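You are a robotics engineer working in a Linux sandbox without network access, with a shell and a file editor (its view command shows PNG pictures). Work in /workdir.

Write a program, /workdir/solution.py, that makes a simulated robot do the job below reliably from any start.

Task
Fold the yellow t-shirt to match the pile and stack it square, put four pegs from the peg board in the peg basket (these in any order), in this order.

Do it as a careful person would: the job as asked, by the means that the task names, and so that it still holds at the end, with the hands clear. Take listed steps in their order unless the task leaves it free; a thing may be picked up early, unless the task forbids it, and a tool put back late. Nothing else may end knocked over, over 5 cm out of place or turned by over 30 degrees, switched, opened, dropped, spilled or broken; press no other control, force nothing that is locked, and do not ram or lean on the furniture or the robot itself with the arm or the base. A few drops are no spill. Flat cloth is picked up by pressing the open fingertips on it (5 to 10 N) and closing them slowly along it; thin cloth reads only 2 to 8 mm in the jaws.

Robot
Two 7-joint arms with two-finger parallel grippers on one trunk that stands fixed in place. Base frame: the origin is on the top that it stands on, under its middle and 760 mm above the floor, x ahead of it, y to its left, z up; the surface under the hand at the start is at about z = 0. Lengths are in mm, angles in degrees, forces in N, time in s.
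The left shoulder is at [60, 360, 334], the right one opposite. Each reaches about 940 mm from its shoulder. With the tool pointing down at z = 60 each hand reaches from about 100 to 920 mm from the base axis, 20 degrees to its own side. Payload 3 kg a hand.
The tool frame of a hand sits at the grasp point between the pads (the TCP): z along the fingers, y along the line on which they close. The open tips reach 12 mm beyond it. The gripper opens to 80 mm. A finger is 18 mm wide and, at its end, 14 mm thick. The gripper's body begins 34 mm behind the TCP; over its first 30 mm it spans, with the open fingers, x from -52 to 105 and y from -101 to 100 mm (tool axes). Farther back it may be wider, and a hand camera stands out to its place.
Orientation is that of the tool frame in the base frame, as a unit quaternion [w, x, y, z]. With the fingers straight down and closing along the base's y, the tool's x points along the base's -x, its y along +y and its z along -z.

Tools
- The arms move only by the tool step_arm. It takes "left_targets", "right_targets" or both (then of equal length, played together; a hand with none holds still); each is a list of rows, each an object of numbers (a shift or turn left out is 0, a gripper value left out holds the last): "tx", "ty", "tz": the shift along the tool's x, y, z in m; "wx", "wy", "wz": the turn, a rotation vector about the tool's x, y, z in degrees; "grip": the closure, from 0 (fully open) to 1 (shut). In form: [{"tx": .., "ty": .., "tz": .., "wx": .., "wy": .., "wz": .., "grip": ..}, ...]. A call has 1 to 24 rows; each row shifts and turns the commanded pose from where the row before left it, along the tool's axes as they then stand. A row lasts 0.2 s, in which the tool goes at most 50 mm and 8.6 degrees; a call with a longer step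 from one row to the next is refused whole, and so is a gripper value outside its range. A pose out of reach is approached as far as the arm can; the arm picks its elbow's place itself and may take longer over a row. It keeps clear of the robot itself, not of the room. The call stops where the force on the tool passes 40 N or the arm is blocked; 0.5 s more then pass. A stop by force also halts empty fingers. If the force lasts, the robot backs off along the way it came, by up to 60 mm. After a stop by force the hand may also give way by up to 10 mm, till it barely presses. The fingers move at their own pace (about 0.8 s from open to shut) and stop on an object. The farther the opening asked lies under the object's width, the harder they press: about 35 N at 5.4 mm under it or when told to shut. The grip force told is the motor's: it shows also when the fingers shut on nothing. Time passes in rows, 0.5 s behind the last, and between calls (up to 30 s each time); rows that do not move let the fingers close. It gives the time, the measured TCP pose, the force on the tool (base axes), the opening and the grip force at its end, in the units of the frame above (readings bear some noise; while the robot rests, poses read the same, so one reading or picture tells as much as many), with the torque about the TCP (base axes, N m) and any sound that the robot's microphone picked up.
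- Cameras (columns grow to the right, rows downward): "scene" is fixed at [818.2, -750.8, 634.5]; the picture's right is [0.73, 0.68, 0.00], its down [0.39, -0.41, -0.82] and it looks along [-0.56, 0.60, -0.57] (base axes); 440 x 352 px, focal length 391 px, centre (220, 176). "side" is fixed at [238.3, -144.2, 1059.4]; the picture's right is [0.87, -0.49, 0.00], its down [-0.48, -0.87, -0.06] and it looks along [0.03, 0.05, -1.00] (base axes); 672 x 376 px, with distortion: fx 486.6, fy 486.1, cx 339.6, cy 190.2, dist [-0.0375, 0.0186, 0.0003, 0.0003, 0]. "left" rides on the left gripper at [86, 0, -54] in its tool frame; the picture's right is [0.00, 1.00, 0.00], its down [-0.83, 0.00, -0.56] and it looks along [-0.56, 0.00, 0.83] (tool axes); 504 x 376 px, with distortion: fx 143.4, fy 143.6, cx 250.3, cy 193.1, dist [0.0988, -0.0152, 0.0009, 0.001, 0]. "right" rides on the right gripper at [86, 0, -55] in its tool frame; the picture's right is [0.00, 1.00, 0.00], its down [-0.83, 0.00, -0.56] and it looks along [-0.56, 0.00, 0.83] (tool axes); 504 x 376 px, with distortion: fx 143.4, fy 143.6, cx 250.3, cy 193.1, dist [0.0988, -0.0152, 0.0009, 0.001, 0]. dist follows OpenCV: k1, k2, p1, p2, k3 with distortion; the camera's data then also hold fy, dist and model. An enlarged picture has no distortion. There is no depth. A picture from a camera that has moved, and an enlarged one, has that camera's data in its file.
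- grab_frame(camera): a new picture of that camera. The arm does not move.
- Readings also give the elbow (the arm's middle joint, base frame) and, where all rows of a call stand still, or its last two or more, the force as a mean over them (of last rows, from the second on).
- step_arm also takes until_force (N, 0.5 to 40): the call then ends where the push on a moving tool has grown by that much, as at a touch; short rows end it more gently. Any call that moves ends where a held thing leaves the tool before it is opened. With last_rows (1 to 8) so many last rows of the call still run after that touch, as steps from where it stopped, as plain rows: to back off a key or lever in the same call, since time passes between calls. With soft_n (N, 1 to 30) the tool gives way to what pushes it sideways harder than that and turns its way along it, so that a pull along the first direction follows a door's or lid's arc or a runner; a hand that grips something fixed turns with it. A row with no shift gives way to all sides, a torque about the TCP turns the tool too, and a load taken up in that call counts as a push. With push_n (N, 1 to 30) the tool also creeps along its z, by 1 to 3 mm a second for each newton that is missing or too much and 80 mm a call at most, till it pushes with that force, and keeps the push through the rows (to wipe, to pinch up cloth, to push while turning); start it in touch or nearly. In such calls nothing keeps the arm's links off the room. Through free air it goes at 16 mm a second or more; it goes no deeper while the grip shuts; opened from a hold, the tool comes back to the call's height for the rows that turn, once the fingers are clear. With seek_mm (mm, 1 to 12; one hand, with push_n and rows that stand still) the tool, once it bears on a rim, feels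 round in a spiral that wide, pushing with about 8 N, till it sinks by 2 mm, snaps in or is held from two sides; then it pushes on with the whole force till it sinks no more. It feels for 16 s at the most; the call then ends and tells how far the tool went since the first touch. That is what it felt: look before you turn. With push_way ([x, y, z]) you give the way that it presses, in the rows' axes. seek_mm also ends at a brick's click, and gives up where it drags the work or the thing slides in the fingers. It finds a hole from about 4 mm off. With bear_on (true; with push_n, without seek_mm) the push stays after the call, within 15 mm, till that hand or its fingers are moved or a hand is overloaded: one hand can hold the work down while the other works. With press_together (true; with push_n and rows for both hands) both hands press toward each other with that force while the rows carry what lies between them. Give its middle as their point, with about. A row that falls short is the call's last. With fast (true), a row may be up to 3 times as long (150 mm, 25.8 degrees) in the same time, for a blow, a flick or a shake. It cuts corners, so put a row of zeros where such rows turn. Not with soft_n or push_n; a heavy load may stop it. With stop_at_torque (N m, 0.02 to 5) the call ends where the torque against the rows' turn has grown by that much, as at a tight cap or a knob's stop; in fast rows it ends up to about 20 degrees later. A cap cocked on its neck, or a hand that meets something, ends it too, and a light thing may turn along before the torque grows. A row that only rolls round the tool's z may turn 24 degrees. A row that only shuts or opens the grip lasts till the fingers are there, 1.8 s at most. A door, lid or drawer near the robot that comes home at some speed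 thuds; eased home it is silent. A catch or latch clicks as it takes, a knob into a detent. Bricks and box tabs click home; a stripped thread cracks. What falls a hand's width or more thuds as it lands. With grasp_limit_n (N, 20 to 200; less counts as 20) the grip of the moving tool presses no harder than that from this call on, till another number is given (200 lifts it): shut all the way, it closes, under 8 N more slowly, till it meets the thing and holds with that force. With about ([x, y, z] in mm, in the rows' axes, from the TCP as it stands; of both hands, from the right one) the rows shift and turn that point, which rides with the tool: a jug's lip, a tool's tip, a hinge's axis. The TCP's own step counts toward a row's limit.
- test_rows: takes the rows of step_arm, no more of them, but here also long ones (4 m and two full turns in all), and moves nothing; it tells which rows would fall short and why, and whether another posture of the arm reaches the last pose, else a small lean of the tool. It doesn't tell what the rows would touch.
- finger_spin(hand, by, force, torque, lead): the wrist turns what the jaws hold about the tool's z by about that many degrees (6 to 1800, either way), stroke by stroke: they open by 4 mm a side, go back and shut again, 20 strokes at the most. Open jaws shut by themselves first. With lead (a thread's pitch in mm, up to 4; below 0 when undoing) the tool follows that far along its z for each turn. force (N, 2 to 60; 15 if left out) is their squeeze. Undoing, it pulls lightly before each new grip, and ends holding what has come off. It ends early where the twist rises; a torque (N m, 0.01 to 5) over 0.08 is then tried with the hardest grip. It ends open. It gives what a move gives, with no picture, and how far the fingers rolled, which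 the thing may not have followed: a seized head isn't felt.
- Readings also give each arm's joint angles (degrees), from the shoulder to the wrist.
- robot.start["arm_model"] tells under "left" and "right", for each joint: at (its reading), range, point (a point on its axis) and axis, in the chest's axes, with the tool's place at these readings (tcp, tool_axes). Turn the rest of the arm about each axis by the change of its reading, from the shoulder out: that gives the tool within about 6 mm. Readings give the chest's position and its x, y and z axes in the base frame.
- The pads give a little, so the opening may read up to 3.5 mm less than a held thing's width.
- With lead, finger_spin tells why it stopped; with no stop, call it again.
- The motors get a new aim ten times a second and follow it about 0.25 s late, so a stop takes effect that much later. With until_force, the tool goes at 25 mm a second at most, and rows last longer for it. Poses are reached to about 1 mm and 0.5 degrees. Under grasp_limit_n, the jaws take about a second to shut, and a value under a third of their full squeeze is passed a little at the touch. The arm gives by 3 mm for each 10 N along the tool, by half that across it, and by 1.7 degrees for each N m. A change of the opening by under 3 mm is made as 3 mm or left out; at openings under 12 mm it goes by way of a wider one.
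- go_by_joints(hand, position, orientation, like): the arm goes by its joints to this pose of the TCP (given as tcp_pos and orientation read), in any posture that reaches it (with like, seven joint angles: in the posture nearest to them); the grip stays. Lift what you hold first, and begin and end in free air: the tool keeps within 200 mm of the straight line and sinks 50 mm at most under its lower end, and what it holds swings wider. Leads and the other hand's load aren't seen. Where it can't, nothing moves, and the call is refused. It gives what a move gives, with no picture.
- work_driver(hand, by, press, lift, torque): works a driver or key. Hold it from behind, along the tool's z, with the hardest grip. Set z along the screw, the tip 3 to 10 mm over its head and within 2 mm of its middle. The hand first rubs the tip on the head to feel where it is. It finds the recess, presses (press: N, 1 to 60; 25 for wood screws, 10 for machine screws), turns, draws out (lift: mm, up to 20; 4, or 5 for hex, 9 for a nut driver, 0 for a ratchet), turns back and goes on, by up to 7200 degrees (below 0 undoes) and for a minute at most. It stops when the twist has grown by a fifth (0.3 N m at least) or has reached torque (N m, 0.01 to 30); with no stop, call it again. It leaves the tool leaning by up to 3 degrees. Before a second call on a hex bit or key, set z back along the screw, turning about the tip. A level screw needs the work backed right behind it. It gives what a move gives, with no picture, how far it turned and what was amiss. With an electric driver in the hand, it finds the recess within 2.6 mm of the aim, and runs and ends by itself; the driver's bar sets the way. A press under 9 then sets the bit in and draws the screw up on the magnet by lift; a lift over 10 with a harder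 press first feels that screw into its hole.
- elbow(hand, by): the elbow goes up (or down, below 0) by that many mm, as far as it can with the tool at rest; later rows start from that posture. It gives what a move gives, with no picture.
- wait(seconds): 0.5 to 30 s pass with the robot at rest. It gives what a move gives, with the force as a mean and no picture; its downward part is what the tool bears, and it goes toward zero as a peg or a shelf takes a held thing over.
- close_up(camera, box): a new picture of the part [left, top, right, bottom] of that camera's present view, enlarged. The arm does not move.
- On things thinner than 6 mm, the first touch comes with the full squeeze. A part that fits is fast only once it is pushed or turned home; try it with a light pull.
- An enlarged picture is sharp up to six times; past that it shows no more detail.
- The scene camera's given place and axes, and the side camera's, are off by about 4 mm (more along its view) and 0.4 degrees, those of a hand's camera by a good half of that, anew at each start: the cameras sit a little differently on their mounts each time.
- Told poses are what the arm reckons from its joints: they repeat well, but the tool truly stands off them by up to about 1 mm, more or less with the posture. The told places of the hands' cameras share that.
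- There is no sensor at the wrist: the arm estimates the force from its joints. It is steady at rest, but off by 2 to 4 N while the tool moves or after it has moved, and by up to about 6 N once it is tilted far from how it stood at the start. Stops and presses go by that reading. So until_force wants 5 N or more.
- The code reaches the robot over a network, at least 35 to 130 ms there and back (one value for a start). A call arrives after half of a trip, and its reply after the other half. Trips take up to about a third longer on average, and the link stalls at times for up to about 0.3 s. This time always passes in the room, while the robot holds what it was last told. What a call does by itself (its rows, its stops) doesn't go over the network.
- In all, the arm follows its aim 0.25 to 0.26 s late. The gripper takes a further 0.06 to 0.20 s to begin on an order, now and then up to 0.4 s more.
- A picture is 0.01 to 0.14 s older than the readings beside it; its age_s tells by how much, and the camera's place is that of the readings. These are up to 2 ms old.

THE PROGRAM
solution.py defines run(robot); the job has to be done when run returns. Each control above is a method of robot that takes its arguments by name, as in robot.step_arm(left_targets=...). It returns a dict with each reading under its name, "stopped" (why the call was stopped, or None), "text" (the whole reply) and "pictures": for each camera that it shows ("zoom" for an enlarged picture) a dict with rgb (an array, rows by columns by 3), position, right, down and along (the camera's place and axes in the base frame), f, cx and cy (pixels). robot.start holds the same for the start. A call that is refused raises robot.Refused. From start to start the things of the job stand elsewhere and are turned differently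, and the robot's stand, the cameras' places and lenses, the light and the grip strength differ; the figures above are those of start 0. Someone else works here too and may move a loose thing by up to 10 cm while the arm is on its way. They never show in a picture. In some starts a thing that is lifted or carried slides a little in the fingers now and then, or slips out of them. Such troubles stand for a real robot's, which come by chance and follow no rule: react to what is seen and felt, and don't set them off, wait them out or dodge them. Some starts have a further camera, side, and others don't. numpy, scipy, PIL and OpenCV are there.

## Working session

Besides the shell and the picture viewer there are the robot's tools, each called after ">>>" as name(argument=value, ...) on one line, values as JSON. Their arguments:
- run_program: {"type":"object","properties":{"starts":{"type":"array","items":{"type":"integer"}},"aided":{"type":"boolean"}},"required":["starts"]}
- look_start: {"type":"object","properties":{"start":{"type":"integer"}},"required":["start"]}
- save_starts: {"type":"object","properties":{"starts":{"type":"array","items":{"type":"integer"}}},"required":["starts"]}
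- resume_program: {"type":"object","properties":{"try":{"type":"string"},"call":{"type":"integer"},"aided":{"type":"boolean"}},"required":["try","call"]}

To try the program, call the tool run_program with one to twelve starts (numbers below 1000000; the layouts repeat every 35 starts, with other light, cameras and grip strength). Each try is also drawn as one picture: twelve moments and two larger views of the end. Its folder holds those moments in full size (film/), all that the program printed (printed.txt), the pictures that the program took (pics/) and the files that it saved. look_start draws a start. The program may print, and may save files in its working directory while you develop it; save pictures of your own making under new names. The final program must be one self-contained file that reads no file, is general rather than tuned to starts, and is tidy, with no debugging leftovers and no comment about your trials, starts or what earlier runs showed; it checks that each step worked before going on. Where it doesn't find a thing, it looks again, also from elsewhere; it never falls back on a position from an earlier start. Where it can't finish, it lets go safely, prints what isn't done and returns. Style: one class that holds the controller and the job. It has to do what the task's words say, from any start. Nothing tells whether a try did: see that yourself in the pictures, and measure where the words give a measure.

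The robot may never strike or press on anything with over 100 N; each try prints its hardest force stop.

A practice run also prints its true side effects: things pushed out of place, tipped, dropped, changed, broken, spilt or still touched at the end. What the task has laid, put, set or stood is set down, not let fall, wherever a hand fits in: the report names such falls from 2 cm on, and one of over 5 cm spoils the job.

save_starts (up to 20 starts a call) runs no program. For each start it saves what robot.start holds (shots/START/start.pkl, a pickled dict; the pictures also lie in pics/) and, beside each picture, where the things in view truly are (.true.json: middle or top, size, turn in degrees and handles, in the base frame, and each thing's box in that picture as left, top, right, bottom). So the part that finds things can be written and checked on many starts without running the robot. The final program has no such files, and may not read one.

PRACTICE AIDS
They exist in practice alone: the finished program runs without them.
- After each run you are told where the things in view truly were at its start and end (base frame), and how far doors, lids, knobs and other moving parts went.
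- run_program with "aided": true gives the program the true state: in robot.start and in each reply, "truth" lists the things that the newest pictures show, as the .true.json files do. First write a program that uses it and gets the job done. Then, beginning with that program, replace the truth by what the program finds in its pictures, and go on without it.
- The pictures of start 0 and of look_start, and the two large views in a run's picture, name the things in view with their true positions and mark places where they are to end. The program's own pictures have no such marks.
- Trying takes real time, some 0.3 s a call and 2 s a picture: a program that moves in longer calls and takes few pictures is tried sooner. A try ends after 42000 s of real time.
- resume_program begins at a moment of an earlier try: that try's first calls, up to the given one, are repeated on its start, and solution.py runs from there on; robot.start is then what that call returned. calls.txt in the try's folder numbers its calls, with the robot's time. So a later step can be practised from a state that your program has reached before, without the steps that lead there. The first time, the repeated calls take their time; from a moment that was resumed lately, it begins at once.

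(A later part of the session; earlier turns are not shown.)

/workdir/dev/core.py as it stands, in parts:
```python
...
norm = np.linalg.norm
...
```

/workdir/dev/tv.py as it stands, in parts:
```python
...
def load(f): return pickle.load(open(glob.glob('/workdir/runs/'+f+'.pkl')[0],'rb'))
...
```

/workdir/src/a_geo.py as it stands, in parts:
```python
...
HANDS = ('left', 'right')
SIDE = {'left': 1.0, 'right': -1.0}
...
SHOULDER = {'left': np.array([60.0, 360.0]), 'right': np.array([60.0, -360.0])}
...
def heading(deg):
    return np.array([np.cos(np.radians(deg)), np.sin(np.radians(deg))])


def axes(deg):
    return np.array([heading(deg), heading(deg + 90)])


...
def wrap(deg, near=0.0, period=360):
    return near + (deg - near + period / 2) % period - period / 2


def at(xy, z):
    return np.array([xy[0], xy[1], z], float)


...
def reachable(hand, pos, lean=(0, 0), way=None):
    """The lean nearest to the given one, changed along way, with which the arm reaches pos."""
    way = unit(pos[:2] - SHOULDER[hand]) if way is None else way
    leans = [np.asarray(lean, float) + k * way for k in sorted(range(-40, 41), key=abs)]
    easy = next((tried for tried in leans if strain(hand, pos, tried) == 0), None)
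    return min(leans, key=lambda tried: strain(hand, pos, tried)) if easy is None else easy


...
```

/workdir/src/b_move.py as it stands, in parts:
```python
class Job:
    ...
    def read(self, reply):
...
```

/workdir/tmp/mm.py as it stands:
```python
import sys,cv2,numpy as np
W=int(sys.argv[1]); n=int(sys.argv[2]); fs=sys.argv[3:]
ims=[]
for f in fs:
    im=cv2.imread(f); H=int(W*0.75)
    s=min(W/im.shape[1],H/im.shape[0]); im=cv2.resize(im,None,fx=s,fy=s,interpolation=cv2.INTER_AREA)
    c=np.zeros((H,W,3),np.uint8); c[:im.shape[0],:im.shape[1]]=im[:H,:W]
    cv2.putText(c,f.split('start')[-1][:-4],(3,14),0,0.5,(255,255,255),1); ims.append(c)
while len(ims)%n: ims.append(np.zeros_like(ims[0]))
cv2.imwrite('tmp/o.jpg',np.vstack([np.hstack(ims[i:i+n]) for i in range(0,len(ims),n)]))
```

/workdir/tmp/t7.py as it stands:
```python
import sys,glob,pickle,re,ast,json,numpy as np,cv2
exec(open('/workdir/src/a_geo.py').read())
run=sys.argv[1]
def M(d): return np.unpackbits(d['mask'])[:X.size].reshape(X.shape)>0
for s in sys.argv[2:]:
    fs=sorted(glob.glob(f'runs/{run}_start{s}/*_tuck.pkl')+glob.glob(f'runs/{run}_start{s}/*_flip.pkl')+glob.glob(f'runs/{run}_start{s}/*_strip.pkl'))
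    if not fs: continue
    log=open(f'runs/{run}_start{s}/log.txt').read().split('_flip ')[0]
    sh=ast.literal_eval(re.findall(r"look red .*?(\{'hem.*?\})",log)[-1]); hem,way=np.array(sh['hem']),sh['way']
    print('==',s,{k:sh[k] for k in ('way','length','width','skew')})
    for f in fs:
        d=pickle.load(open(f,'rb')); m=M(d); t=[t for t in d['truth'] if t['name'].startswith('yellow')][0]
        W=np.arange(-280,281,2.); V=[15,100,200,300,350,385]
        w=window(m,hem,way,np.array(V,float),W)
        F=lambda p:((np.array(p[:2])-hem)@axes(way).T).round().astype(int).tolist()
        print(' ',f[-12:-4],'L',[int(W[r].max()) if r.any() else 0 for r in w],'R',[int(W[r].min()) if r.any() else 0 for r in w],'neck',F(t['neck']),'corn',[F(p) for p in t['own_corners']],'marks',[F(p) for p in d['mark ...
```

```bash
cd /workdir; python3 tmp/t7.py 014 30 25 18 2>&1 | cut -c1-200; ls shots | tr '\n' ' '; python3 tmp/mm.py 440 4 shots/0/pics/*scene.png shots/0/pics/*side.png shots/24/pics/*scene.png shots/30/pics/*scene.png shots/1/pics/*scene.png shots/9/pics/*scene.png shots/26/pics/*scene.png shots/15/pics/*scene.png
```

```text
== 30 {'way': -4.5, 'length': 428.4, 'width': 328.0, 'skew': 10}
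  /04_tuck L [162, 162, 160, 194, 186, 164] R [-162, -166, -170, -232, -206, -160] neck [418, -2] corn [[-3, -159], [6, 158], [303, 170], [337, -239]] marks [[327, -232]]
  /05_flip L [152, 156, 158, 192, 184, 160] R [-100, -164, -144, -142, -138, -132] neck [418, -2] corn [[28, -170], [2, 150], [303, 170], [371, -105]] marks [[341, 172], [26, 144]]
  /06_flip L [100, 94, 92, 80, 78, 76] R [-124, -156, -144, -144, -140, -132] neck [420, -5] corn [[19, -157], [8, 44], [329, 59], [370, -108]] marks [[354, -132], [38, -148]]
  07_strip L [86, 86, 86, 80, 78, 78] R [-100, -114, -112, -110, -114, -108] neck [423, -3] corn [[23, -46], [5, 31], [330, 61], [356, -33]] marks [[402, 52], [400, -88]]
== 25 {'way': -7.5, 'length': 434.5, 'width': 328.0, 'skew': 4}
  /04_tuck L [164, 162, 162, 182, 200, 196] R [-166, -164, -166, -218, -200, -170] neck [430, 5] corn [[8, -158], [11, 162], [380, 173], [312, -185]] marks [[367, 190], [316, -205]]
  /05_flip L [146, 160, 166, 156, 136, 110] R [56, -164, -152, -148, -150, -158] neck [434, 5] corn [[51, -169], [19, 152], [364, 103], [346, -105]] marks [[351, 122], [37, 145]]
  /06_flip L [152, 170, 170, 158, 130, 102] R [-82, -152, -150, -170, -152, -154] neck [434, 6] corn [[26, -152], [22, 170], [366, 106], [334, -116]] marks [[352, 120], [39, 161]]
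  /07_flip L [152, 170, 168, 158, 130, 102] R [-50, -152, -150, -172, -154, -154] neck [434, 6] corn [[26, -152], [22, 170], [366, 106], [334, -116]] marks [[352, 120], [41, 162]]
  /08_flip L [156, 170, 170, 160, 132, 102] R [-112, -152, -150, -172, -152, -154] neck [434, 6] corn [[26, -152], [22, 170], [366, 106], [334, -116]] marks [[352, 120], [39, 161]]
  /09_flip L [102, 110, 114, 112, 110, 104] R [-148, -146, -148, -180, -168, -150] neck [434, 6] corn [[9, -143], [26, 48], [372, 93], [320, -146]] marks [[348, -161], [24, -139]]
  /10_flip L [104, 110, 112, 108, 106, 100] R [-140, -146, -154, -202, -182, -160] neck [434, -2] corn [[6, -140], [28, 48], [376, 88], [310, -164]] marks [[336, -171], [21, -131]]
  11_strip L [90, 98, 102, 100, 98, 92] R [-108, -110, -104, -100, -102, -98] neck [432, -8] corn [[11, -67], [26, 35], [372, 80], [299, -21]] marks [[405, 69], [409, -71]]
== 18 {'way': -9.7, 'length': 431.2, 'width': 322.0, 'skew': 0}
  /06_tuck L [160, 162, 160, 182, 202, 184] R [-162, -160, -162, -218, -218, -170] neck [429, 3] corn [[15, -159], [12, 156], [377, 173], [332, -227]] marks [[363, 191], [330, -215]]
  /07_flip L [158, 164, 158, 146, 142, 106] R [-150, -152, -144, -140, -140, -140] neck [433, 4] corn [[19, -155], [19, 161], [372, 127], [365, -116]] marks [[344, 130], [37, 155]]
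  /08_flip L [100, 106, 114, 110, 104, 102] R [-150, -148, -144, -140, -140, -140] neck [435, 2] corn [[12, -149], [29, 59], [361, 66], [361, -116]] marks [[371, -132], [29, -142]]
  09_strip L [92, 102, 110, 110, 104, 102] R [-102, -112, -112, -106, -102, -92] neck [436, 5] corn [[14, -60], [29, 49], [361, 66], [363, -48]] marks [[408, 72], [410, -68]]
0 1 10 11 12 13 14 15 16 17 18 19 2 20 21 22 23 24 25 26 27 28 29 3 30 31 32 33 34 35 36 37 38 39 4 5 6 7 8 9 
```

View /workdir/tmp/o.jpg

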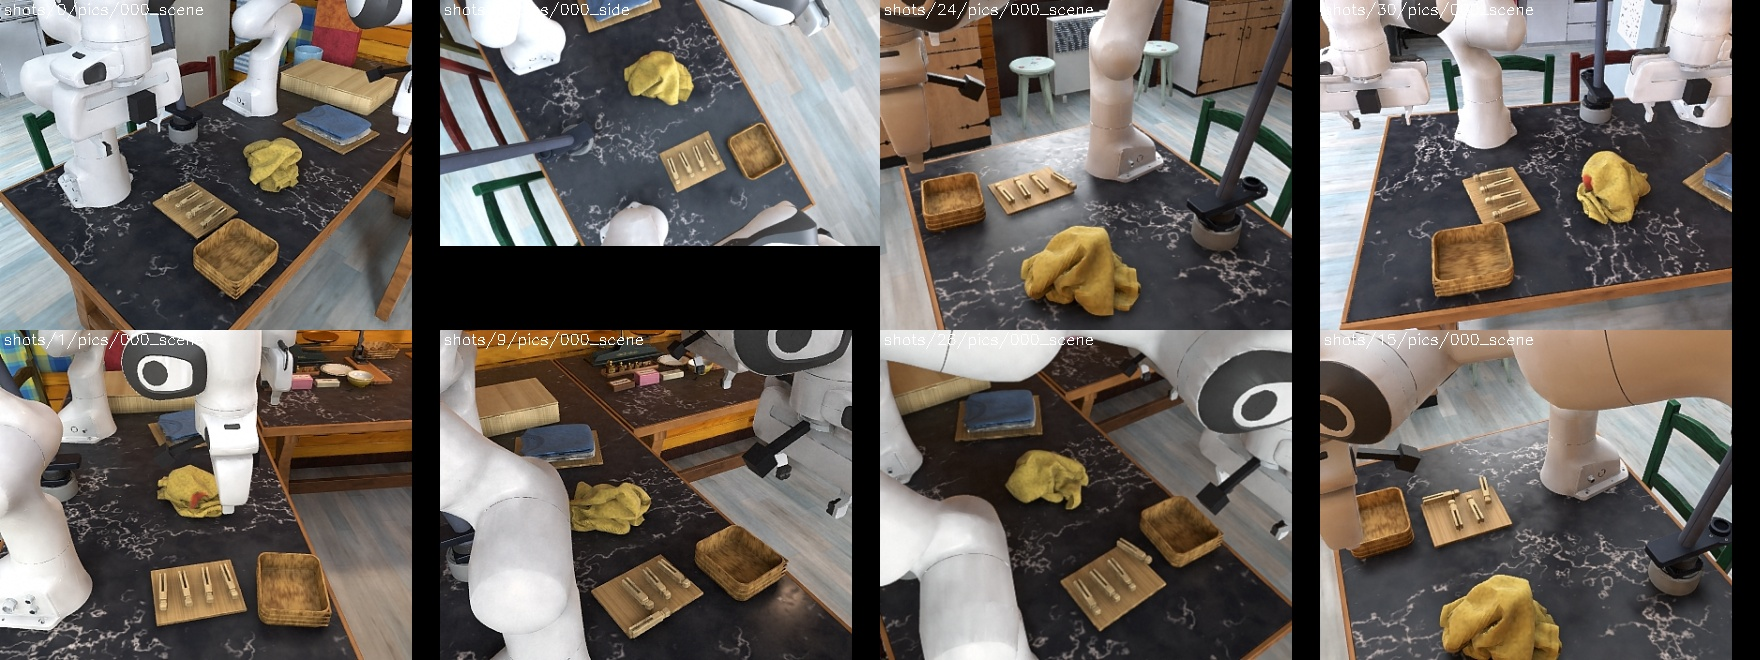

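```bash
cd /workdir; cat > tmp/t14.py <<'E'
import json,glob,numpy as np
exec(open('/workdir/src/a_geo.py').read())
for s in range(35):
    T=None
    for f in glob.glob(f'shots/{s}/pics/*.true.json'):
        d=json.load(open(f)); d=d if isinstance(d,list) else d.get('things',d.get('truth'))
        for t in d:
            if t['name'].startswith('folded blue') and 'centre' in t: T=t
    if not T: print(s,'none'); continue
    c=np.array(T['centre'][:2]); way=wrap(T['yaw']-90,0,180); near=c-112*heading(way); far=c+112*heading(way)
    out=[]
    for hand in HANDS:
        p=near+SIDE[hand]*66*heading(way+90)
        body=p+np.array([(v,u) for v in np.linspace(-100,100,9) for u in (-45,0,45)])@axes(way)
        out.append(int(norm(body-SHOULDER['left'],axis=1).min()))
        out.append(int(norm(reachable(hand,at(p,285),way=-heading(way)))))
    print(s,c,way,out,'far lean',[int(norm(reachable(h,at(far+SIDE[h]*66*heading(way+90),80)))) for h in HANDS])
E
python3 tmp/t14.py; cat tmp/dry9.py | head -70
```

```text
0 none
1 none
2 none
3 none
4 [370. 366.] 14.0 [90, 10, 127, 0] far lean [0, 12]
5 none
6 [432. 319.] 18.0 [136, 0, 217, 0] far lean [0, 14]
7 none
8 none
9 none
10 none
11 none
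12 none
13 none
14 [401. 284.] -6.0 [136, 1, 148, 0] far lean [0, 0]
15 none
16 none
17 none
18 none
19 none
20 [427. 318.] -9.0 [161, 0, 157, 0] far lean [0, 0]
21 none
22 none
23 none
24 none
25 [390. 309.] 6.0 [112, 6, 153, 0] far lean [0, 0]
26 none
27 [387. 281.] -7.0 [123, 3, 135, 0] far lean [0, 0]
28 none
29 [401. 309.] -8.0 [133, 1, 134, 0] far lean [0, 0]
30 [428. 273.] 30.0 [161, 0, 287, 0] far lean [0, 9]
31 none
32 none
33 none
34 none
import sys,os,pickle,glob,json,numpy as np,cv2
sys.path[:0]=['/workdir','/workdir/dev']; os.chdir('/workdir/tmp/dry')
from fake import Fake; import solution as S; from solution import *
S.DRY=True
def poly(P):
    m=np.zeros(GRID.shape[:2],np.uint8); cv2.fillPoly(m,[np.round((np.array(P)-ORIGIN)/CELL).astype(np.int32)],1); return m>0
half=[(0,155),(260,155),(237,181),(310,236),(390,130),(420,55)]
for run,pile in (('008_start9',((320,387),-17)),('008_start1',((394,300),15)),('008_start26',((395,399),-24)),('008_start4',((369,343),31)),('009_start19',((387,273),-10))):
    st=int(run[9:]); d=pickle.load(open(f'/workdir/runs/{run}/01_survey.pkl','rb'))
    r=Fake(st,lambda s,c:(d['pic'],d['truth'])); j=Job(r); j.keep=lambda *a,**k:None; j.survey(); print('==',st,j.edge,j.lane)
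    m=j.look(); r.taut=440; j.shake(m,None); j.look(); r.taut=1e9; print('spread',r.r['time_s'])
    j.turn(np.array([340,j.mid+140]),np.array([350,j.mid-140])); j.look(); print('turn',r.r['time_s'],j.ends)
    j.lay_by_hem(j.ends[1],j.ends[0]); j.look(); print('lay',r.r['time_s'],j.ends)
    j.lay_by_hem(*j.ends); j.look(); print('lay2',r.r['time_s'],j.ends)
    e=j.ends; j.turn(*j.ends); j.look(); print('turn2',r.r['time_s'],j.ends)
    way=angle(e[0]-e[1])-90; o=np.mean(e,0)-12*heading(way); m=poly([o+(v,u)@axes(way) for v,u in half]+[o+(v,-u)@axes(way) for v,u in half[::-1]])
    U=(GRID-o)@heading(way+90); ms=[m&(abs(U)<165),m&(U<93)&(U>-165),m&(abs(U)<93)]
    def look(z=0): j.overhead((360,j.mid),560,300,300); return ms.pop(0)
    j.look=look
    m=j.tuck_sleeves(m,o,way)
    for h in HANDS: m=j.fold_side(h,m,o,way)
    print('flips',r.r['time_s']); j.lift_strip(j.shoulders(m,way),way); j.lay_on_pile(np.array(pile[0],float),pile[1]); j.overhead(pile[0],480,230,230); print('stack',r.r['time_s'])
    j.take_back(np.array(pile[0],float),pile[1]); j.recover(); j.clear(); j.toss(m)
```

```bash
cd /workdir; cat > tmp/t14.py <<'E'
import json,glob,re,ast,pickle,numpy as np
exec(open('/workdir/src/a_geo.py').read())
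P={}
for f in glob.glob('runs/*/log.txt'):
    s=int(re.search(r'start(\d+)',f)[1])%35
    m=re.search(r"\{'centre': \[([\d., -]+)\], 'size': \[189.0, 229.0, 21.0\], 'yaw': ([\d.-]+)",open(f).read())
    if m: P[s]=(np.array(eval(m[1]))[:2],float(m[2]))
for s in range(40):
    for f in glob.glob(f'shots/{s}/pics/*.true.json'):
        d=json.load(open(f)); d=d if isinstance(d,list) else d.get('things',d.get('truth'))
        for t in d:
            if t['name'].startswith('folded blue') and 'centre' in t: P[s%35]=(np.array(t['centre'][:2]),t['yaw'])
for f in glob.glob('runs/*/01_survey.pkl'):
    s=int(re.search(r'start(\d+)',f)[1])%35
    if s in P: continue
    for g in glob.glob(f.replace('01_survey','*')):
        try: d=pickle.load(open(g,'rb'))
        except Exception: continue
        for t in (d.get('truth') or []) if isinstance(d,dict) else []:
            if t['name'].startswith('folded blue') and 'centre' in t: P[s]=(np.array(t['centre'][:2]),t['yaw'])
for s in sorted(P):
    c,yaw=P[s]; way=wrap(yaw-90,0,180); near=c-112*heading(way); far=c+112*heading(way)
    out=[]
    for hand in HANDS:
        p=near+SIDE[hand]*66*heading(way+90)
        body=p+np.array([(v,u) for v in np.linspace(-100,100,9) for u in (-45,0,45)])@axes(way)
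        out.append(int(norm(body-SHOULDER['left'],axis=1).min()))
        out.append(int(norm(reachable(hand,at(p,285),way=-heading(way)))))
    print(s,c,way,out,'far lean',[int(norm(reachable(h,at(far+SIDE[h]*66*heading(way+90),80)))) for h in HANDS])
E
python3 tmp/t14.py; cat dev/fake.py; cat dev/kin.py
```

```text
0 [347. 385.] -9.0 [113, 8, 67, 0] far lean [0, 0]
1 [394. 300.] 15.0 [100, 8, 190, 0] far lean [0, 0]
2 [391. 307.] -1.0 [121, 5, 137, 0] far lean [0, 0]
3 [413. 332.] -11.0 [152, 0, 141, 0] far lean [0, 0]
4 [370. 366.] 14.0 [90, 10, 127, 0] far lean [0, 12]
6 [432. 319.] 18.0 [136, 0, 217, 0] far lean [0, 14]
8 [382. 321.] -6.0 [113, 5, 115, 0] far lean [0, 0]
9 [320. 387.] -17.0 [126, 10, 30, 0] far lean [0, 0]
10 [428. 373.] -9.0 [175, 0, 149, 0] far lean [0, 8]
11 [384. 278.] 29.0 [121, 11, 251, 0] far lean [0, 2]
12 [379. 279.] -23.0 [133, 1, 114, 0] far lean [0, 0]
14 [401. 284.] -6.0 [136, 1, 148, 0] far lean [0, 0]
15 [426. 332.] -17.0 [177, 0, 146, 0] far lean [0, 0]
16 [364. 274.] -12.0 [103, 8, 111, 0] far lean [0, 0]
18 [387. 327.] -14.0 [132, 1, 114, 0] far lean [0, 0]
19 [406. 273.] -11.0 [144, 0, 149, 0] far lean [0, 0]
20 [427. 318.] -9.0 [161, 0, 157, 0] far lean [0, 0]
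21 [378. 377.] 17.0 [97, 10, 137, 0] far lean [0, 19]
23 [381. 342.] 2.0 [108, 7, 119, 0] far lean [0, 0]
24 [369. 343.] 31.0 [76, 16, 199, 0] far lean [0, 17]
25 [390. 309.] 6.0 [112, 6, 153, 0] far lean [0, 0]
26 [395. 399.] -24.0 [208, 0, 99, 24] far lean [0, 0]
27 [387. 281.] -7.0 [123, 3, 135, 0] far lean [0, 0]
28 [392. 283.] -13.0 [130, 2, 130, 0] far lean [0, 0]
29 [401. 309.] -8.0 [133, 1, 134, 0] far lean [0, 0]
30 [428. 273.] 30.0 [161, 0, 287, 0] far lean [0, 9]
31 [363. 368.] -6.0 [107, 6, 90, 0] far lean [0, 0]
33 [431. 307.] -12.0 [168, 0, 161, 0] far lean [0, 0]
34 [367. 389.] 1.0 [105, 7, 95, 0] far lean [0, 9]
"""dry run: kinematic fake robot, checks row limits, reach and rough clearance"""
import sys, os, pickle, numpy as np, traceback
sys.path.insert(0,'/workdir/dev'); import kin
from scipy.spatial.transform import Rotation as Rot
class Refused(Exception): pass
def balls(h,q):
    p,R,pts,ax=kin.fk(h,q); B=[]
    def seg(a,b,r,tag,n=6):
        for t in np.linspace(0,1,n): B.append((*(a+(b-a)*t),r,tag))
    seg(pts[0]-[0,0,300],pts[0],75,0); seg(pts[0]-ax[1]*60,pts[0]+ax[1]*60,62,0,3)
    seg(pts[0],pts[3],62,1); seg(pts[3],pts[4],55,2); seg(pts[4],p-R[:,2]*210,48,3,3); seg(p-R[:,2]*270,p-R[:,2]*120,47,3,4)
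    seg(p+R@[-10,-68,-70],p+R@[-10,68,-70],38,4); seg(p+R@[50,0,-70],p+R@[78,0,-62],27,4,2)
    return np.array(B)
def where():
    return '>'.join(f.name for f in traceback.extract_stack() if f.name not in ('<module>','go','play','step_arm','where','check','run','travel'))
class Fake:
    Refused=Refused
    def __init__(s, start, pics=None):
        s.start=pickle.load(open(f'/workdir/shots/{start}/start.pkl','rb')); s.r=dict(s.start); s.pics=pics; s.q={h:np.array(s.r[h+'_joint angles']) for h in ('left','right')}; s.said=set()
    def check(s):
        A,B=balls('left',s.q['left']),balls('right',s.q['right']); out=[]
        D=np.linalg.norm(A[:,None,:3]-B[None,:,:3],axis=2)-A[:,None,3]-B[None,:,3]; i,j=np.unravel_index(D.argmin(),D.shape)
        out.append((D.min(),'arms L%d R%d'%(A[i,4],B[j,4])))
        for n,X in (('L',A),('R',B)):
            out.append(((np.hypot(X[:,0],X[:,1])-X[:,3]-25).min(),n+' pole'))
            a,b=X[X[:,4]<=1],X[X[:,4]>=3]; out.append(((np.linalg.norm(a[:,None,:3]-b[None,:,:3],axis=2)-a[:,None,3]-b[None,:,3]).min(),n+' self'))
        return min(out)
    def step_arm(s, **k):
        r=dict(s.r); S={}; worst=(1e9,); bad=None
        for h in ('left','right'):
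            if k.get(h+'_targets'):
                w,x,y,z=r[h+'_orientation']; S[h]=[np.array(r[h+'_tcp_pos']),Rot.from_quat([x,y,z,w]).as_matrix()]; n=len(k[h+'_targets']); assert n<=24
        for i in range(n):
            for h in S:
                row=k[h+'_targets'][i]; p,R=S[h]
                t=np.array([row.get(a,0) for a in ('tx','ty','tz')])*1000; w=np.array([row.get(a,0) for a in ('wx','wy','wz')]); m=3 if k.get('fast') else 1
                assert np.linalg.norm(t)<=50*m and np.linalg.norm(w)<=8.6*m,(t,w)
                assert not (k.get('fast') and 'push_n' in k)
                p=p+R@t; R=R@Rot.from_rotvec(w,degrees=True).as_matrix(); q=s.q[h].copy(); q[0]+=q[2]*.3*np.cos(np.radians(q[1])); q[2]*=.7; s.q[h],e=kin.ik(h,p,R,q,margin=1); S[h]=[p,R]
                if e>3 and (not bad or e>bad[0]): bad=(e.round(),h,p.round(),s.q[h].round())
                if 'grip' in row: r[h+'_gripper_width']=max(4,80*(1-row['grip'])); r[h+'_grip_force']=33*(row['grip']>.9)
            c=s.check()
            if c[0]<worst[0]: worst=(*c,[S[h][0].round() for h in S])
            if 'until_force' in k and len(S)==2 and np.linalg.norm(S['left'][0]-S['right'][0])>getattr(s,'taut',1e9): r['stopped']='as was asked'; break
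        else: r['stopped']=None
        if bad: print('REACH',where(),*bad)
        if worst[0]<25: print('CLOSE',where(),round(worst[0]),*worst[1:])
        for h,(p,R) in S.items():
            if 'push_n' in k: p=np.r_[p[:2],15]
            x,y,z,w=Rot.from_matrix(R).as_quat(); r[h+'_tcp_pos']=p; r[h+'_orientation']=[w,x,y,z]; r[h+'_joint angles']=s.q[h].round()
        r['time_s']+=n*0.2+0.65+2.5*('push_n' in k); r['text']=''; s.r=r; return r
    def go_by_joints(s,hand,position,orientation,like):
        w,x,y,z=orientation; s.q[hand],e=kin.ik(hand,np.array(position),Rot.from_quat([x,y,z,w]).as_matrix(),like); print('JOINTS',where(),hand,np.round(position),s.q[hand].round(),round(e))
        s.r=dict(s.r,**{hand+'_tcp_pos':position,hand+'_orientation':orientation,hand+'_joint angles':s.q[hand]}); return s.r
    def wait(s,seconds): s.r=dict(s.r,time_s=s.r['time_s']+seconds); return s.r
    def close_up(s,camera,box):
        p,t=s.pics(s,camera); return dict(pictures={'zoom':p,camera:p},truth=t)
    def grab_frame(s,camera): return s.close_up(camera,None)
import numpy as np, pickle
from scipy.spatial.transform import Rotation as Rot
from scipy.optimize import least_squares
M = pickle.load(open('/workdir/shots/0/start.pkl','rb'))['arm_model']
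def down(yaw=0.0, pitch=0.0, roll=0.0):
    return Rot.from_euler('ZYX', [yaw, -pitch, roll], degrees=True).as_matrix() @ np.diag([-1.0, 1.0, -1.0])
def rod(a,t):
    K=np.array([[0,-a[2],a[1]],[a[2],0,-a[0]],[-a[1],a[0],0]]); return np.eye(3)+np.sin(t)*K+(1-np.cos(t))*K@K
def fk(h,q):
    m=M[h]; R=np.eye(3); t=np.zeros(3); pts=[]; ax=[]
    for i in range(7):
        a=np.array(m['axis'][i]); a/=np.linalg.norm(a); p=np.array(m['point'][i]); pts.append(R@p+t+[0,0,334]); ax.append(R@a)
        Q=rod(a,np.radians(q[i]-m['at'][i])); t=t+R@(p-Q@p); R=R@Q
    return R@np.array(m['tcp'])+t+[0,0,334], R@np.array(m['tool_axes']).T, np.array(pts), np.array(ax)
def ik(h,P,R,q0=None,margin=4):
    rg=np.array(M[h]['range']); lo,hi=rg[:,0]+margin,rg[:,1]-margin
    q=np.array(M[h]['at'] if q0 is None else q0,float)
    for it in range(80):
        p,Q,pts,ax=fk(h,q); e=np.r_[(P-p)/300,Rot.from_matrix(R@Q.T).as_rotvec()]
        if np.linalg.norm(e)<2e-3: break
        J=np.vstack([np.cross(ax,p-pts).T/300,ax.T]); free=np.ones(7)
        for _ in range(3):
            Jf=J*free; d=np.degrees(Jf.T@np.linalg.solve(Jf@Jf.T+1e-3*np.eye(6),e))
            bad=((q<=lo)&(d<0))|((q>=hi)&(d>0))
            if not bad.any(): break
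            free[bad]=0
        q=np.clip(q+d*min(1,15/np.abs(d).max()),lo,hi)
    return q,np.linalg.norm(e)*300
if __name__=='__main__':
    for z in (15,100,300,560):
        for pitch in (0,-20):
            print('z',z,'pitch',pitch,end=': ')
            for r in (180,210,240,270,300,330,700,750,800,850):
                u=np.array([.6,.8]); q,e=ik('right',np.r_[np.array([60,-360])+u*r,z],down(53,pitch if r<500 else -pitch))
                print(r,'%d(%d,%d)'%(e,q[3],q[5]),end=' ')
            print()
```

```bash
cd /workdir; grep -n -B3 -A1 "TROUBLE" runs/014_start*/log.txt | grep -v "keep\|^--" | cut -c1-260 | head -60
```

```text
runs/014_start1/log.txt-196-       stopped in row 12 (left hand): the force on the tool changed by as much as was asked; the commanded pose now lies on the row's line, as far along as the tool got []
runs/014_start1/log.txt-197-[2986|268.7] take_peg 1 L 282 -398 24 (0 -0 -0) F 2 -1 -1 w34.0 g0 j69/28
runs/014_start1/log.txt-198-[2988|269.9] take_peg 1 L 282 -398 24 (-0 0 0) F 2 -1 -1 w0.0 g25 j69/28
runs/014_start1/log.txt:199:    TROUBLE the peg is not in the jaws basket_pegs>take_peg
runs/014_start1/log.txt-200-[2991|271.1] drop_peg 1 L 282 -398 24 (0 0 0) F 2 -1 -1 w26.0 g0 j69/28
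runs/014_start15/log.txt-87-    MISSED ['left']
runs/014_start15/log.txt-88-[3112|168.2] pinch 1 L 597 49 16 (0 0 -1) F -2 1 5 w53.1 g0 j54/40
runs/014_start15/log.txt-89-[3157|170.7] pinch {'push_n': 7} 5 L 597 48 15 (-0 0 1) F -1 0 7 w0.0 g18 j54/40
runs/014_start15/log.txt:90:    TROUBLE the cloth is not caught fold_shirt>lift_strip>pinch
runs/014_start15/log.txt-91-[3201|173.7] recover 1 L 598 49 16 (-0 -0 -1) F 0 2 5 w35.9 g0 j54/40 R 596 -89 18 (-0 -0 -1) F 1 -0 -1 w35.9 g0 j40/-8
runs/014_start18/log.txt-25-[ 821| 31.0] pinch joints left L 383 -92 140 (-0 0 0) F 1 -2 -1 w35.7 g0 j18/-8
runs/014_start18/log.txt-26-    refused right [575.1, -155.6, 140.0]
runs/014_start18/log.txt-27-    refused right [575.1, -155.6, 140.0]
runs/014_start18/log.txt:28:    TROUBLE a hand cannot get to its place open_out>shake>spread>hoist>pinch>travel
runs/014_start18/log.txt-29-[ 826| 32.8] recover 1 L 383 -91 140 (0 -0 -1) F -0 -2 -1 w35.7 g0 j17/-8 R 540 -204 178 (1 -1 1) F 0 -0 1 w36.0 g0 j-56/-93
runs/014_start18/log.txt-212-[3421|318.5] take_peg 4 L 253 -331 44 (1 0 0) F 0 -1 4 w33.9 g0 j55/24
runs/014_start18/log.txt-213-[3426|321.4] take_peg {'until_force': 5} 13 L 255 -330 23 (-0 0 -9) F 0 -2 3 w33.9 g0 j57/23
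runs/014_start18/log.txt-214-       stopped in row 11 (left hand): the force on the tool passed its limit at 40 N (the readings are from after the stop); the commanded pose is now the measured one []
runs/014_start18/log.txt:215:    TROUBLE stopped in row 11 (left hand): the force on the tool passed its limit at 40 N (the readings are from after the stop); the commanded pose is now the measured one basket_pegs>take_peg>go>play
runs/014_start18/log.txt-216-[3431|325.2] clear 12 L 400 401 338 (0 -1 2) F -0 -2 2 w39.9 g0 j-37/-4 R 495 -315 329 (-0 1 1) F 2 2 2 w33.6 g0 j-16/-19
runs/014_start2/log.txt-57-[1854| 93.5] pinch 7 L 460 12 348 (115 72 -208) F -0 0 1 w29.6 g0 j0/64 R 348 -126 240 (-56 269 -100) F -1 -0 -1 w29.8 g0 j-24/13
runs/014_start2/log.txt-58-       stopped in row 5 (left hand): the force on the tool passed its limit at 83 N (the readings are from after the stop); the commanded pose is now the measured one []
runs/014_start2/log.txt:59:    TROUBLE stopped in row 5 (left hand): the force on the tool passed its limit at 83 N (the readings are from after the stop); the commanded pose is now the measured one fold_side>pinch>travel>go>play
runs/014_start2/log.txt-60-[1857| 95.0] fold_side 1 L 460 12 348 (-0 -0 0) F -0 0 0 w29.6 g0 j0/64 R 348 -126 240 (-0 0 0) F -1 0 -1 w29.8 g0 j-24/13
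runs/014_start2/log.txt-63-[1868| 99.6] pinch 7 L 473 24 327 (100 60 -187) F 1 2 -0 w29.6 g0 j0/60 R 340 -98 224 (-47 240 -84) F -2 0 1 w29.8 g0 j-20/13
runs/014_start2/log.txt-64-       stopped in row 6 (left hand): the force on the tool passed its limit at 98 N (the readings are from after the stop); the commanded pose is now the measured one []
runs/014_start2/log.txt:65:    TROUBLE stopped in row 6 (left hand): the force on the tool passed its limit at 98 N (the readings are from after the stop); the commanded pose is now the measured one fold_side>pinch>travel>go>play
runs/014_start2/log.txt-66-[1871|101.1] fold_side 1 L 473 23 326 (-0 0 1) F 1 2 -0 w29.6 g0 j1/60 R 339 -99 224 (1 1 0) F -2 0 0 w29.8 g0 j-20/13
runs/014_start2/log.txt-69-[1879|105.1] pinch 7 L 456 13 348 (117 70 -208) F 1 1 1 w29.6 g0 j-1/65 R 350 -127 239 (-55 269 -99) F -1 1 -1 w29.8 g0 j-23/10
runs/014_start2/log.txt-70-       stopped in row 5 (left hand): the force on the tool passed its limit at 194 N (the readings are from after the stop) (hand on the other arm); the commanded pose is now the measured one []
runs/014_start2/log.txt:71:    TROUBLE stopped in row 5 (left hand): the force on the tool passed its limit at 194 N (the readings are from after the stop) (hand on the other arm); the commanded pose is now the measured one fold_side>pinch>travel>go>play
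runs/014_start2/log.txt-72-[1881|105.8] fold_side 1 L 456 14 348 (0 -1 -0) F 1 1 0 w29.6 g0 j-2/65 R 350 -127 239 (-0 0 -0) F -0 0 -0 w29.8 g0 j-23/10
runs/014_start2/log.txt-75-[1889|109.3] pinch 7 L 484 30 309 (89 53 -169) F 0 1 -1 w29.6 g0 j4/65 R 332 -78 214 (-44 217 -74) F -1 2 -2 w29.8 g0 j-16/12
runs/014_start2/log.txt-76-       stopped in row 6 (right hand): the force on the tool passed its limit at 51 N (the readings are from after the stop); the commanded pose is now the measured one []
runs/014_start2/log.txt:77:    TROUBLE stopped in row 6 (right hand): the force on the tool passed its limit at 51 N (the readings are from after the stop); the commanded pose is now the measured one fold_side>pinch>travel>go>play
runs/014_start2/log.txt-78-[1891|110.1] fold_side 1 L 484 30 309 (0 0 -0) F -0 1 -1 w29.6 g0 j4/65 R 333 -79 214 (-1 1 0) F -1 1 1 w29.8 g0 j-16/12
runs/014_start2/log.txt-79-[1896|112.5] clear 7 L 340 -58 560 (-0 0 0) F 0 2 0 w39.6 g0 j6/74 R 400 -401 340 (-0 1 0) F -0 1 -0 w39.8 g0 j-38/-7
runs/014_start2/log.txt:80:    TROUBLE a side does not stay folded in fold_shirt>fold_side
runs/014_start2/log.txt-81-[1899|113.9] recover 1 L 340 -58 560 (-0 -0 -0) F 0 2 0 w35.8 g0 j6/75 R 400 -400 340 (0 -1 -0) F -1 1 -0 w35.8 g0 j-38/-7
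runs/014_start24/log.txt-263-[3613|388.0] clear joints left L 400 400 340 (0 -0 -0) F 2 -1 1 w40.5 g0 j-37/-1
runs/014_start24/log.txt-264-    close [] [[388.0, -33.0, 8.0], -28.0]
runs/014_start24/log.txt:266:    TROUBLE the peg is not where it was seen basket_pegs>take_peg
runs/014_start24/log.txt-267-[3622|391.7] clear 4 L 400 400 340 (-0 0 0) F 0 -0 1 w40.5 g0 j-37/0 R 449 -280 330 (-1 -2 -0) F 1 0 -1 w34.4 g0 j-22/-3
runs/014_start25/log.txt-49-    MISSED ['right']
runs/014_start25/log.txt-50-[1675| 73.5] pinch 1 R 244 117 18 (-0 -1 -2) F 1 -2 1 w44.2 g0 j32/19
runs/014_start25/log.txt-51-[1736| 75.6] pinch {'push_n': 7} 5 R 244 116 16 (0 1 2) F -0 -4 6 w0.0 g20 j32/18
runs/014_start25/log.txt:52:    TROUBLE the cloth is not caught fold_side>pinch
runs/014_start25/log.txt-53-[1788| 77.7] fold_side 1 L 553 50 21 (-0 0 -1) F -0 0 2 w29.8 g0 j36/0 R 244 116 17 (-0 0 -2) F 1 -1 0 w29.9 g0 j32/18
runs/014_start25/log.txt-56-[1823| 83.7] pinch 7 L 456 5 326 (95 44 -186) F -1 -0 1 w29.8 g0 j0/23 R 314 -108 225 (-67 239 -85) F -2 -2 -2 w30.1 g0 j-28/32
runs/014_start25/log.txt-57-       stopped in row 6 (left hand): the force on the tool passed its limit at 62 N (the readings are from after the stop); the commanded pose is now the measured one []
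runs/014_start25/log.txt:58:    TROUBLE stopped in row 6 (left hand): the force on the tool passed its limit at 62 N (the readings are from after the stop); the commanded pose is now the measured one fold_side>pinch>travel>go>play
runs/014_start25/log.txt-59-[1824| 84.5] fold_side 1 L 456 4 326 (-0 0 -0) F -0 0 2 w29.8 g0 j0/23 R 314 -108 225 (-0 -0 0) F -1 -2 -2 w30.1 g0 j-28/32
runs/014_start25/log.txt-62-[1836| 89.2] pinch 7 L 464 8 319 (87 41 -179) F -1 0 -0 w29.8 g0 j1/22 R 313 -93 220 (-64 224 -80) F -2 -2 -4 w30.1 g0 j-25/33
runs/014_start25/log.txt-63-       stopped in row 6 (left hand): the force on the tool passed its limit at 61 N (the readings are from after the stop); the commanded pose is now the measured one []
runs/014_start25/log.txt:64:    TROUBLE stopped in row 6 (left hand): the force on the tool passed its limit at 61 N (the readings are from after the stop); the commanded pose is now the measured one fold_side>pinch>travel>go>play
runs/014_start25/log.txt-65-[1838| 90.0] fold_side 1 L 464 8 319 (0 0 -0) F -0 1 -0 w29.8 g0 j1/22 R 313 -93 220 (-0 0 -0) F -2 -2 -4 w30.1 g0 j-25/33
runs/014_start25/log.txt-84-    MISSED ['left']
runs/014_start25/log.txt-85-[2343|132.1] pinch 1 L 194 -166 15 (-0 0 -0) F 1 1 3 w43.7 g0 j33/9
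runs/014_start25/log.txt-86-[2392|134.6] pinch {'push_n': 7} 5 L 194 -166 14 (-0 0 0) F 0 2 6 w0.0 g24 j34/9
runs/014_start25/log.txt:87:    TROUBLE the cloth is not caught fold_side>pinch
```

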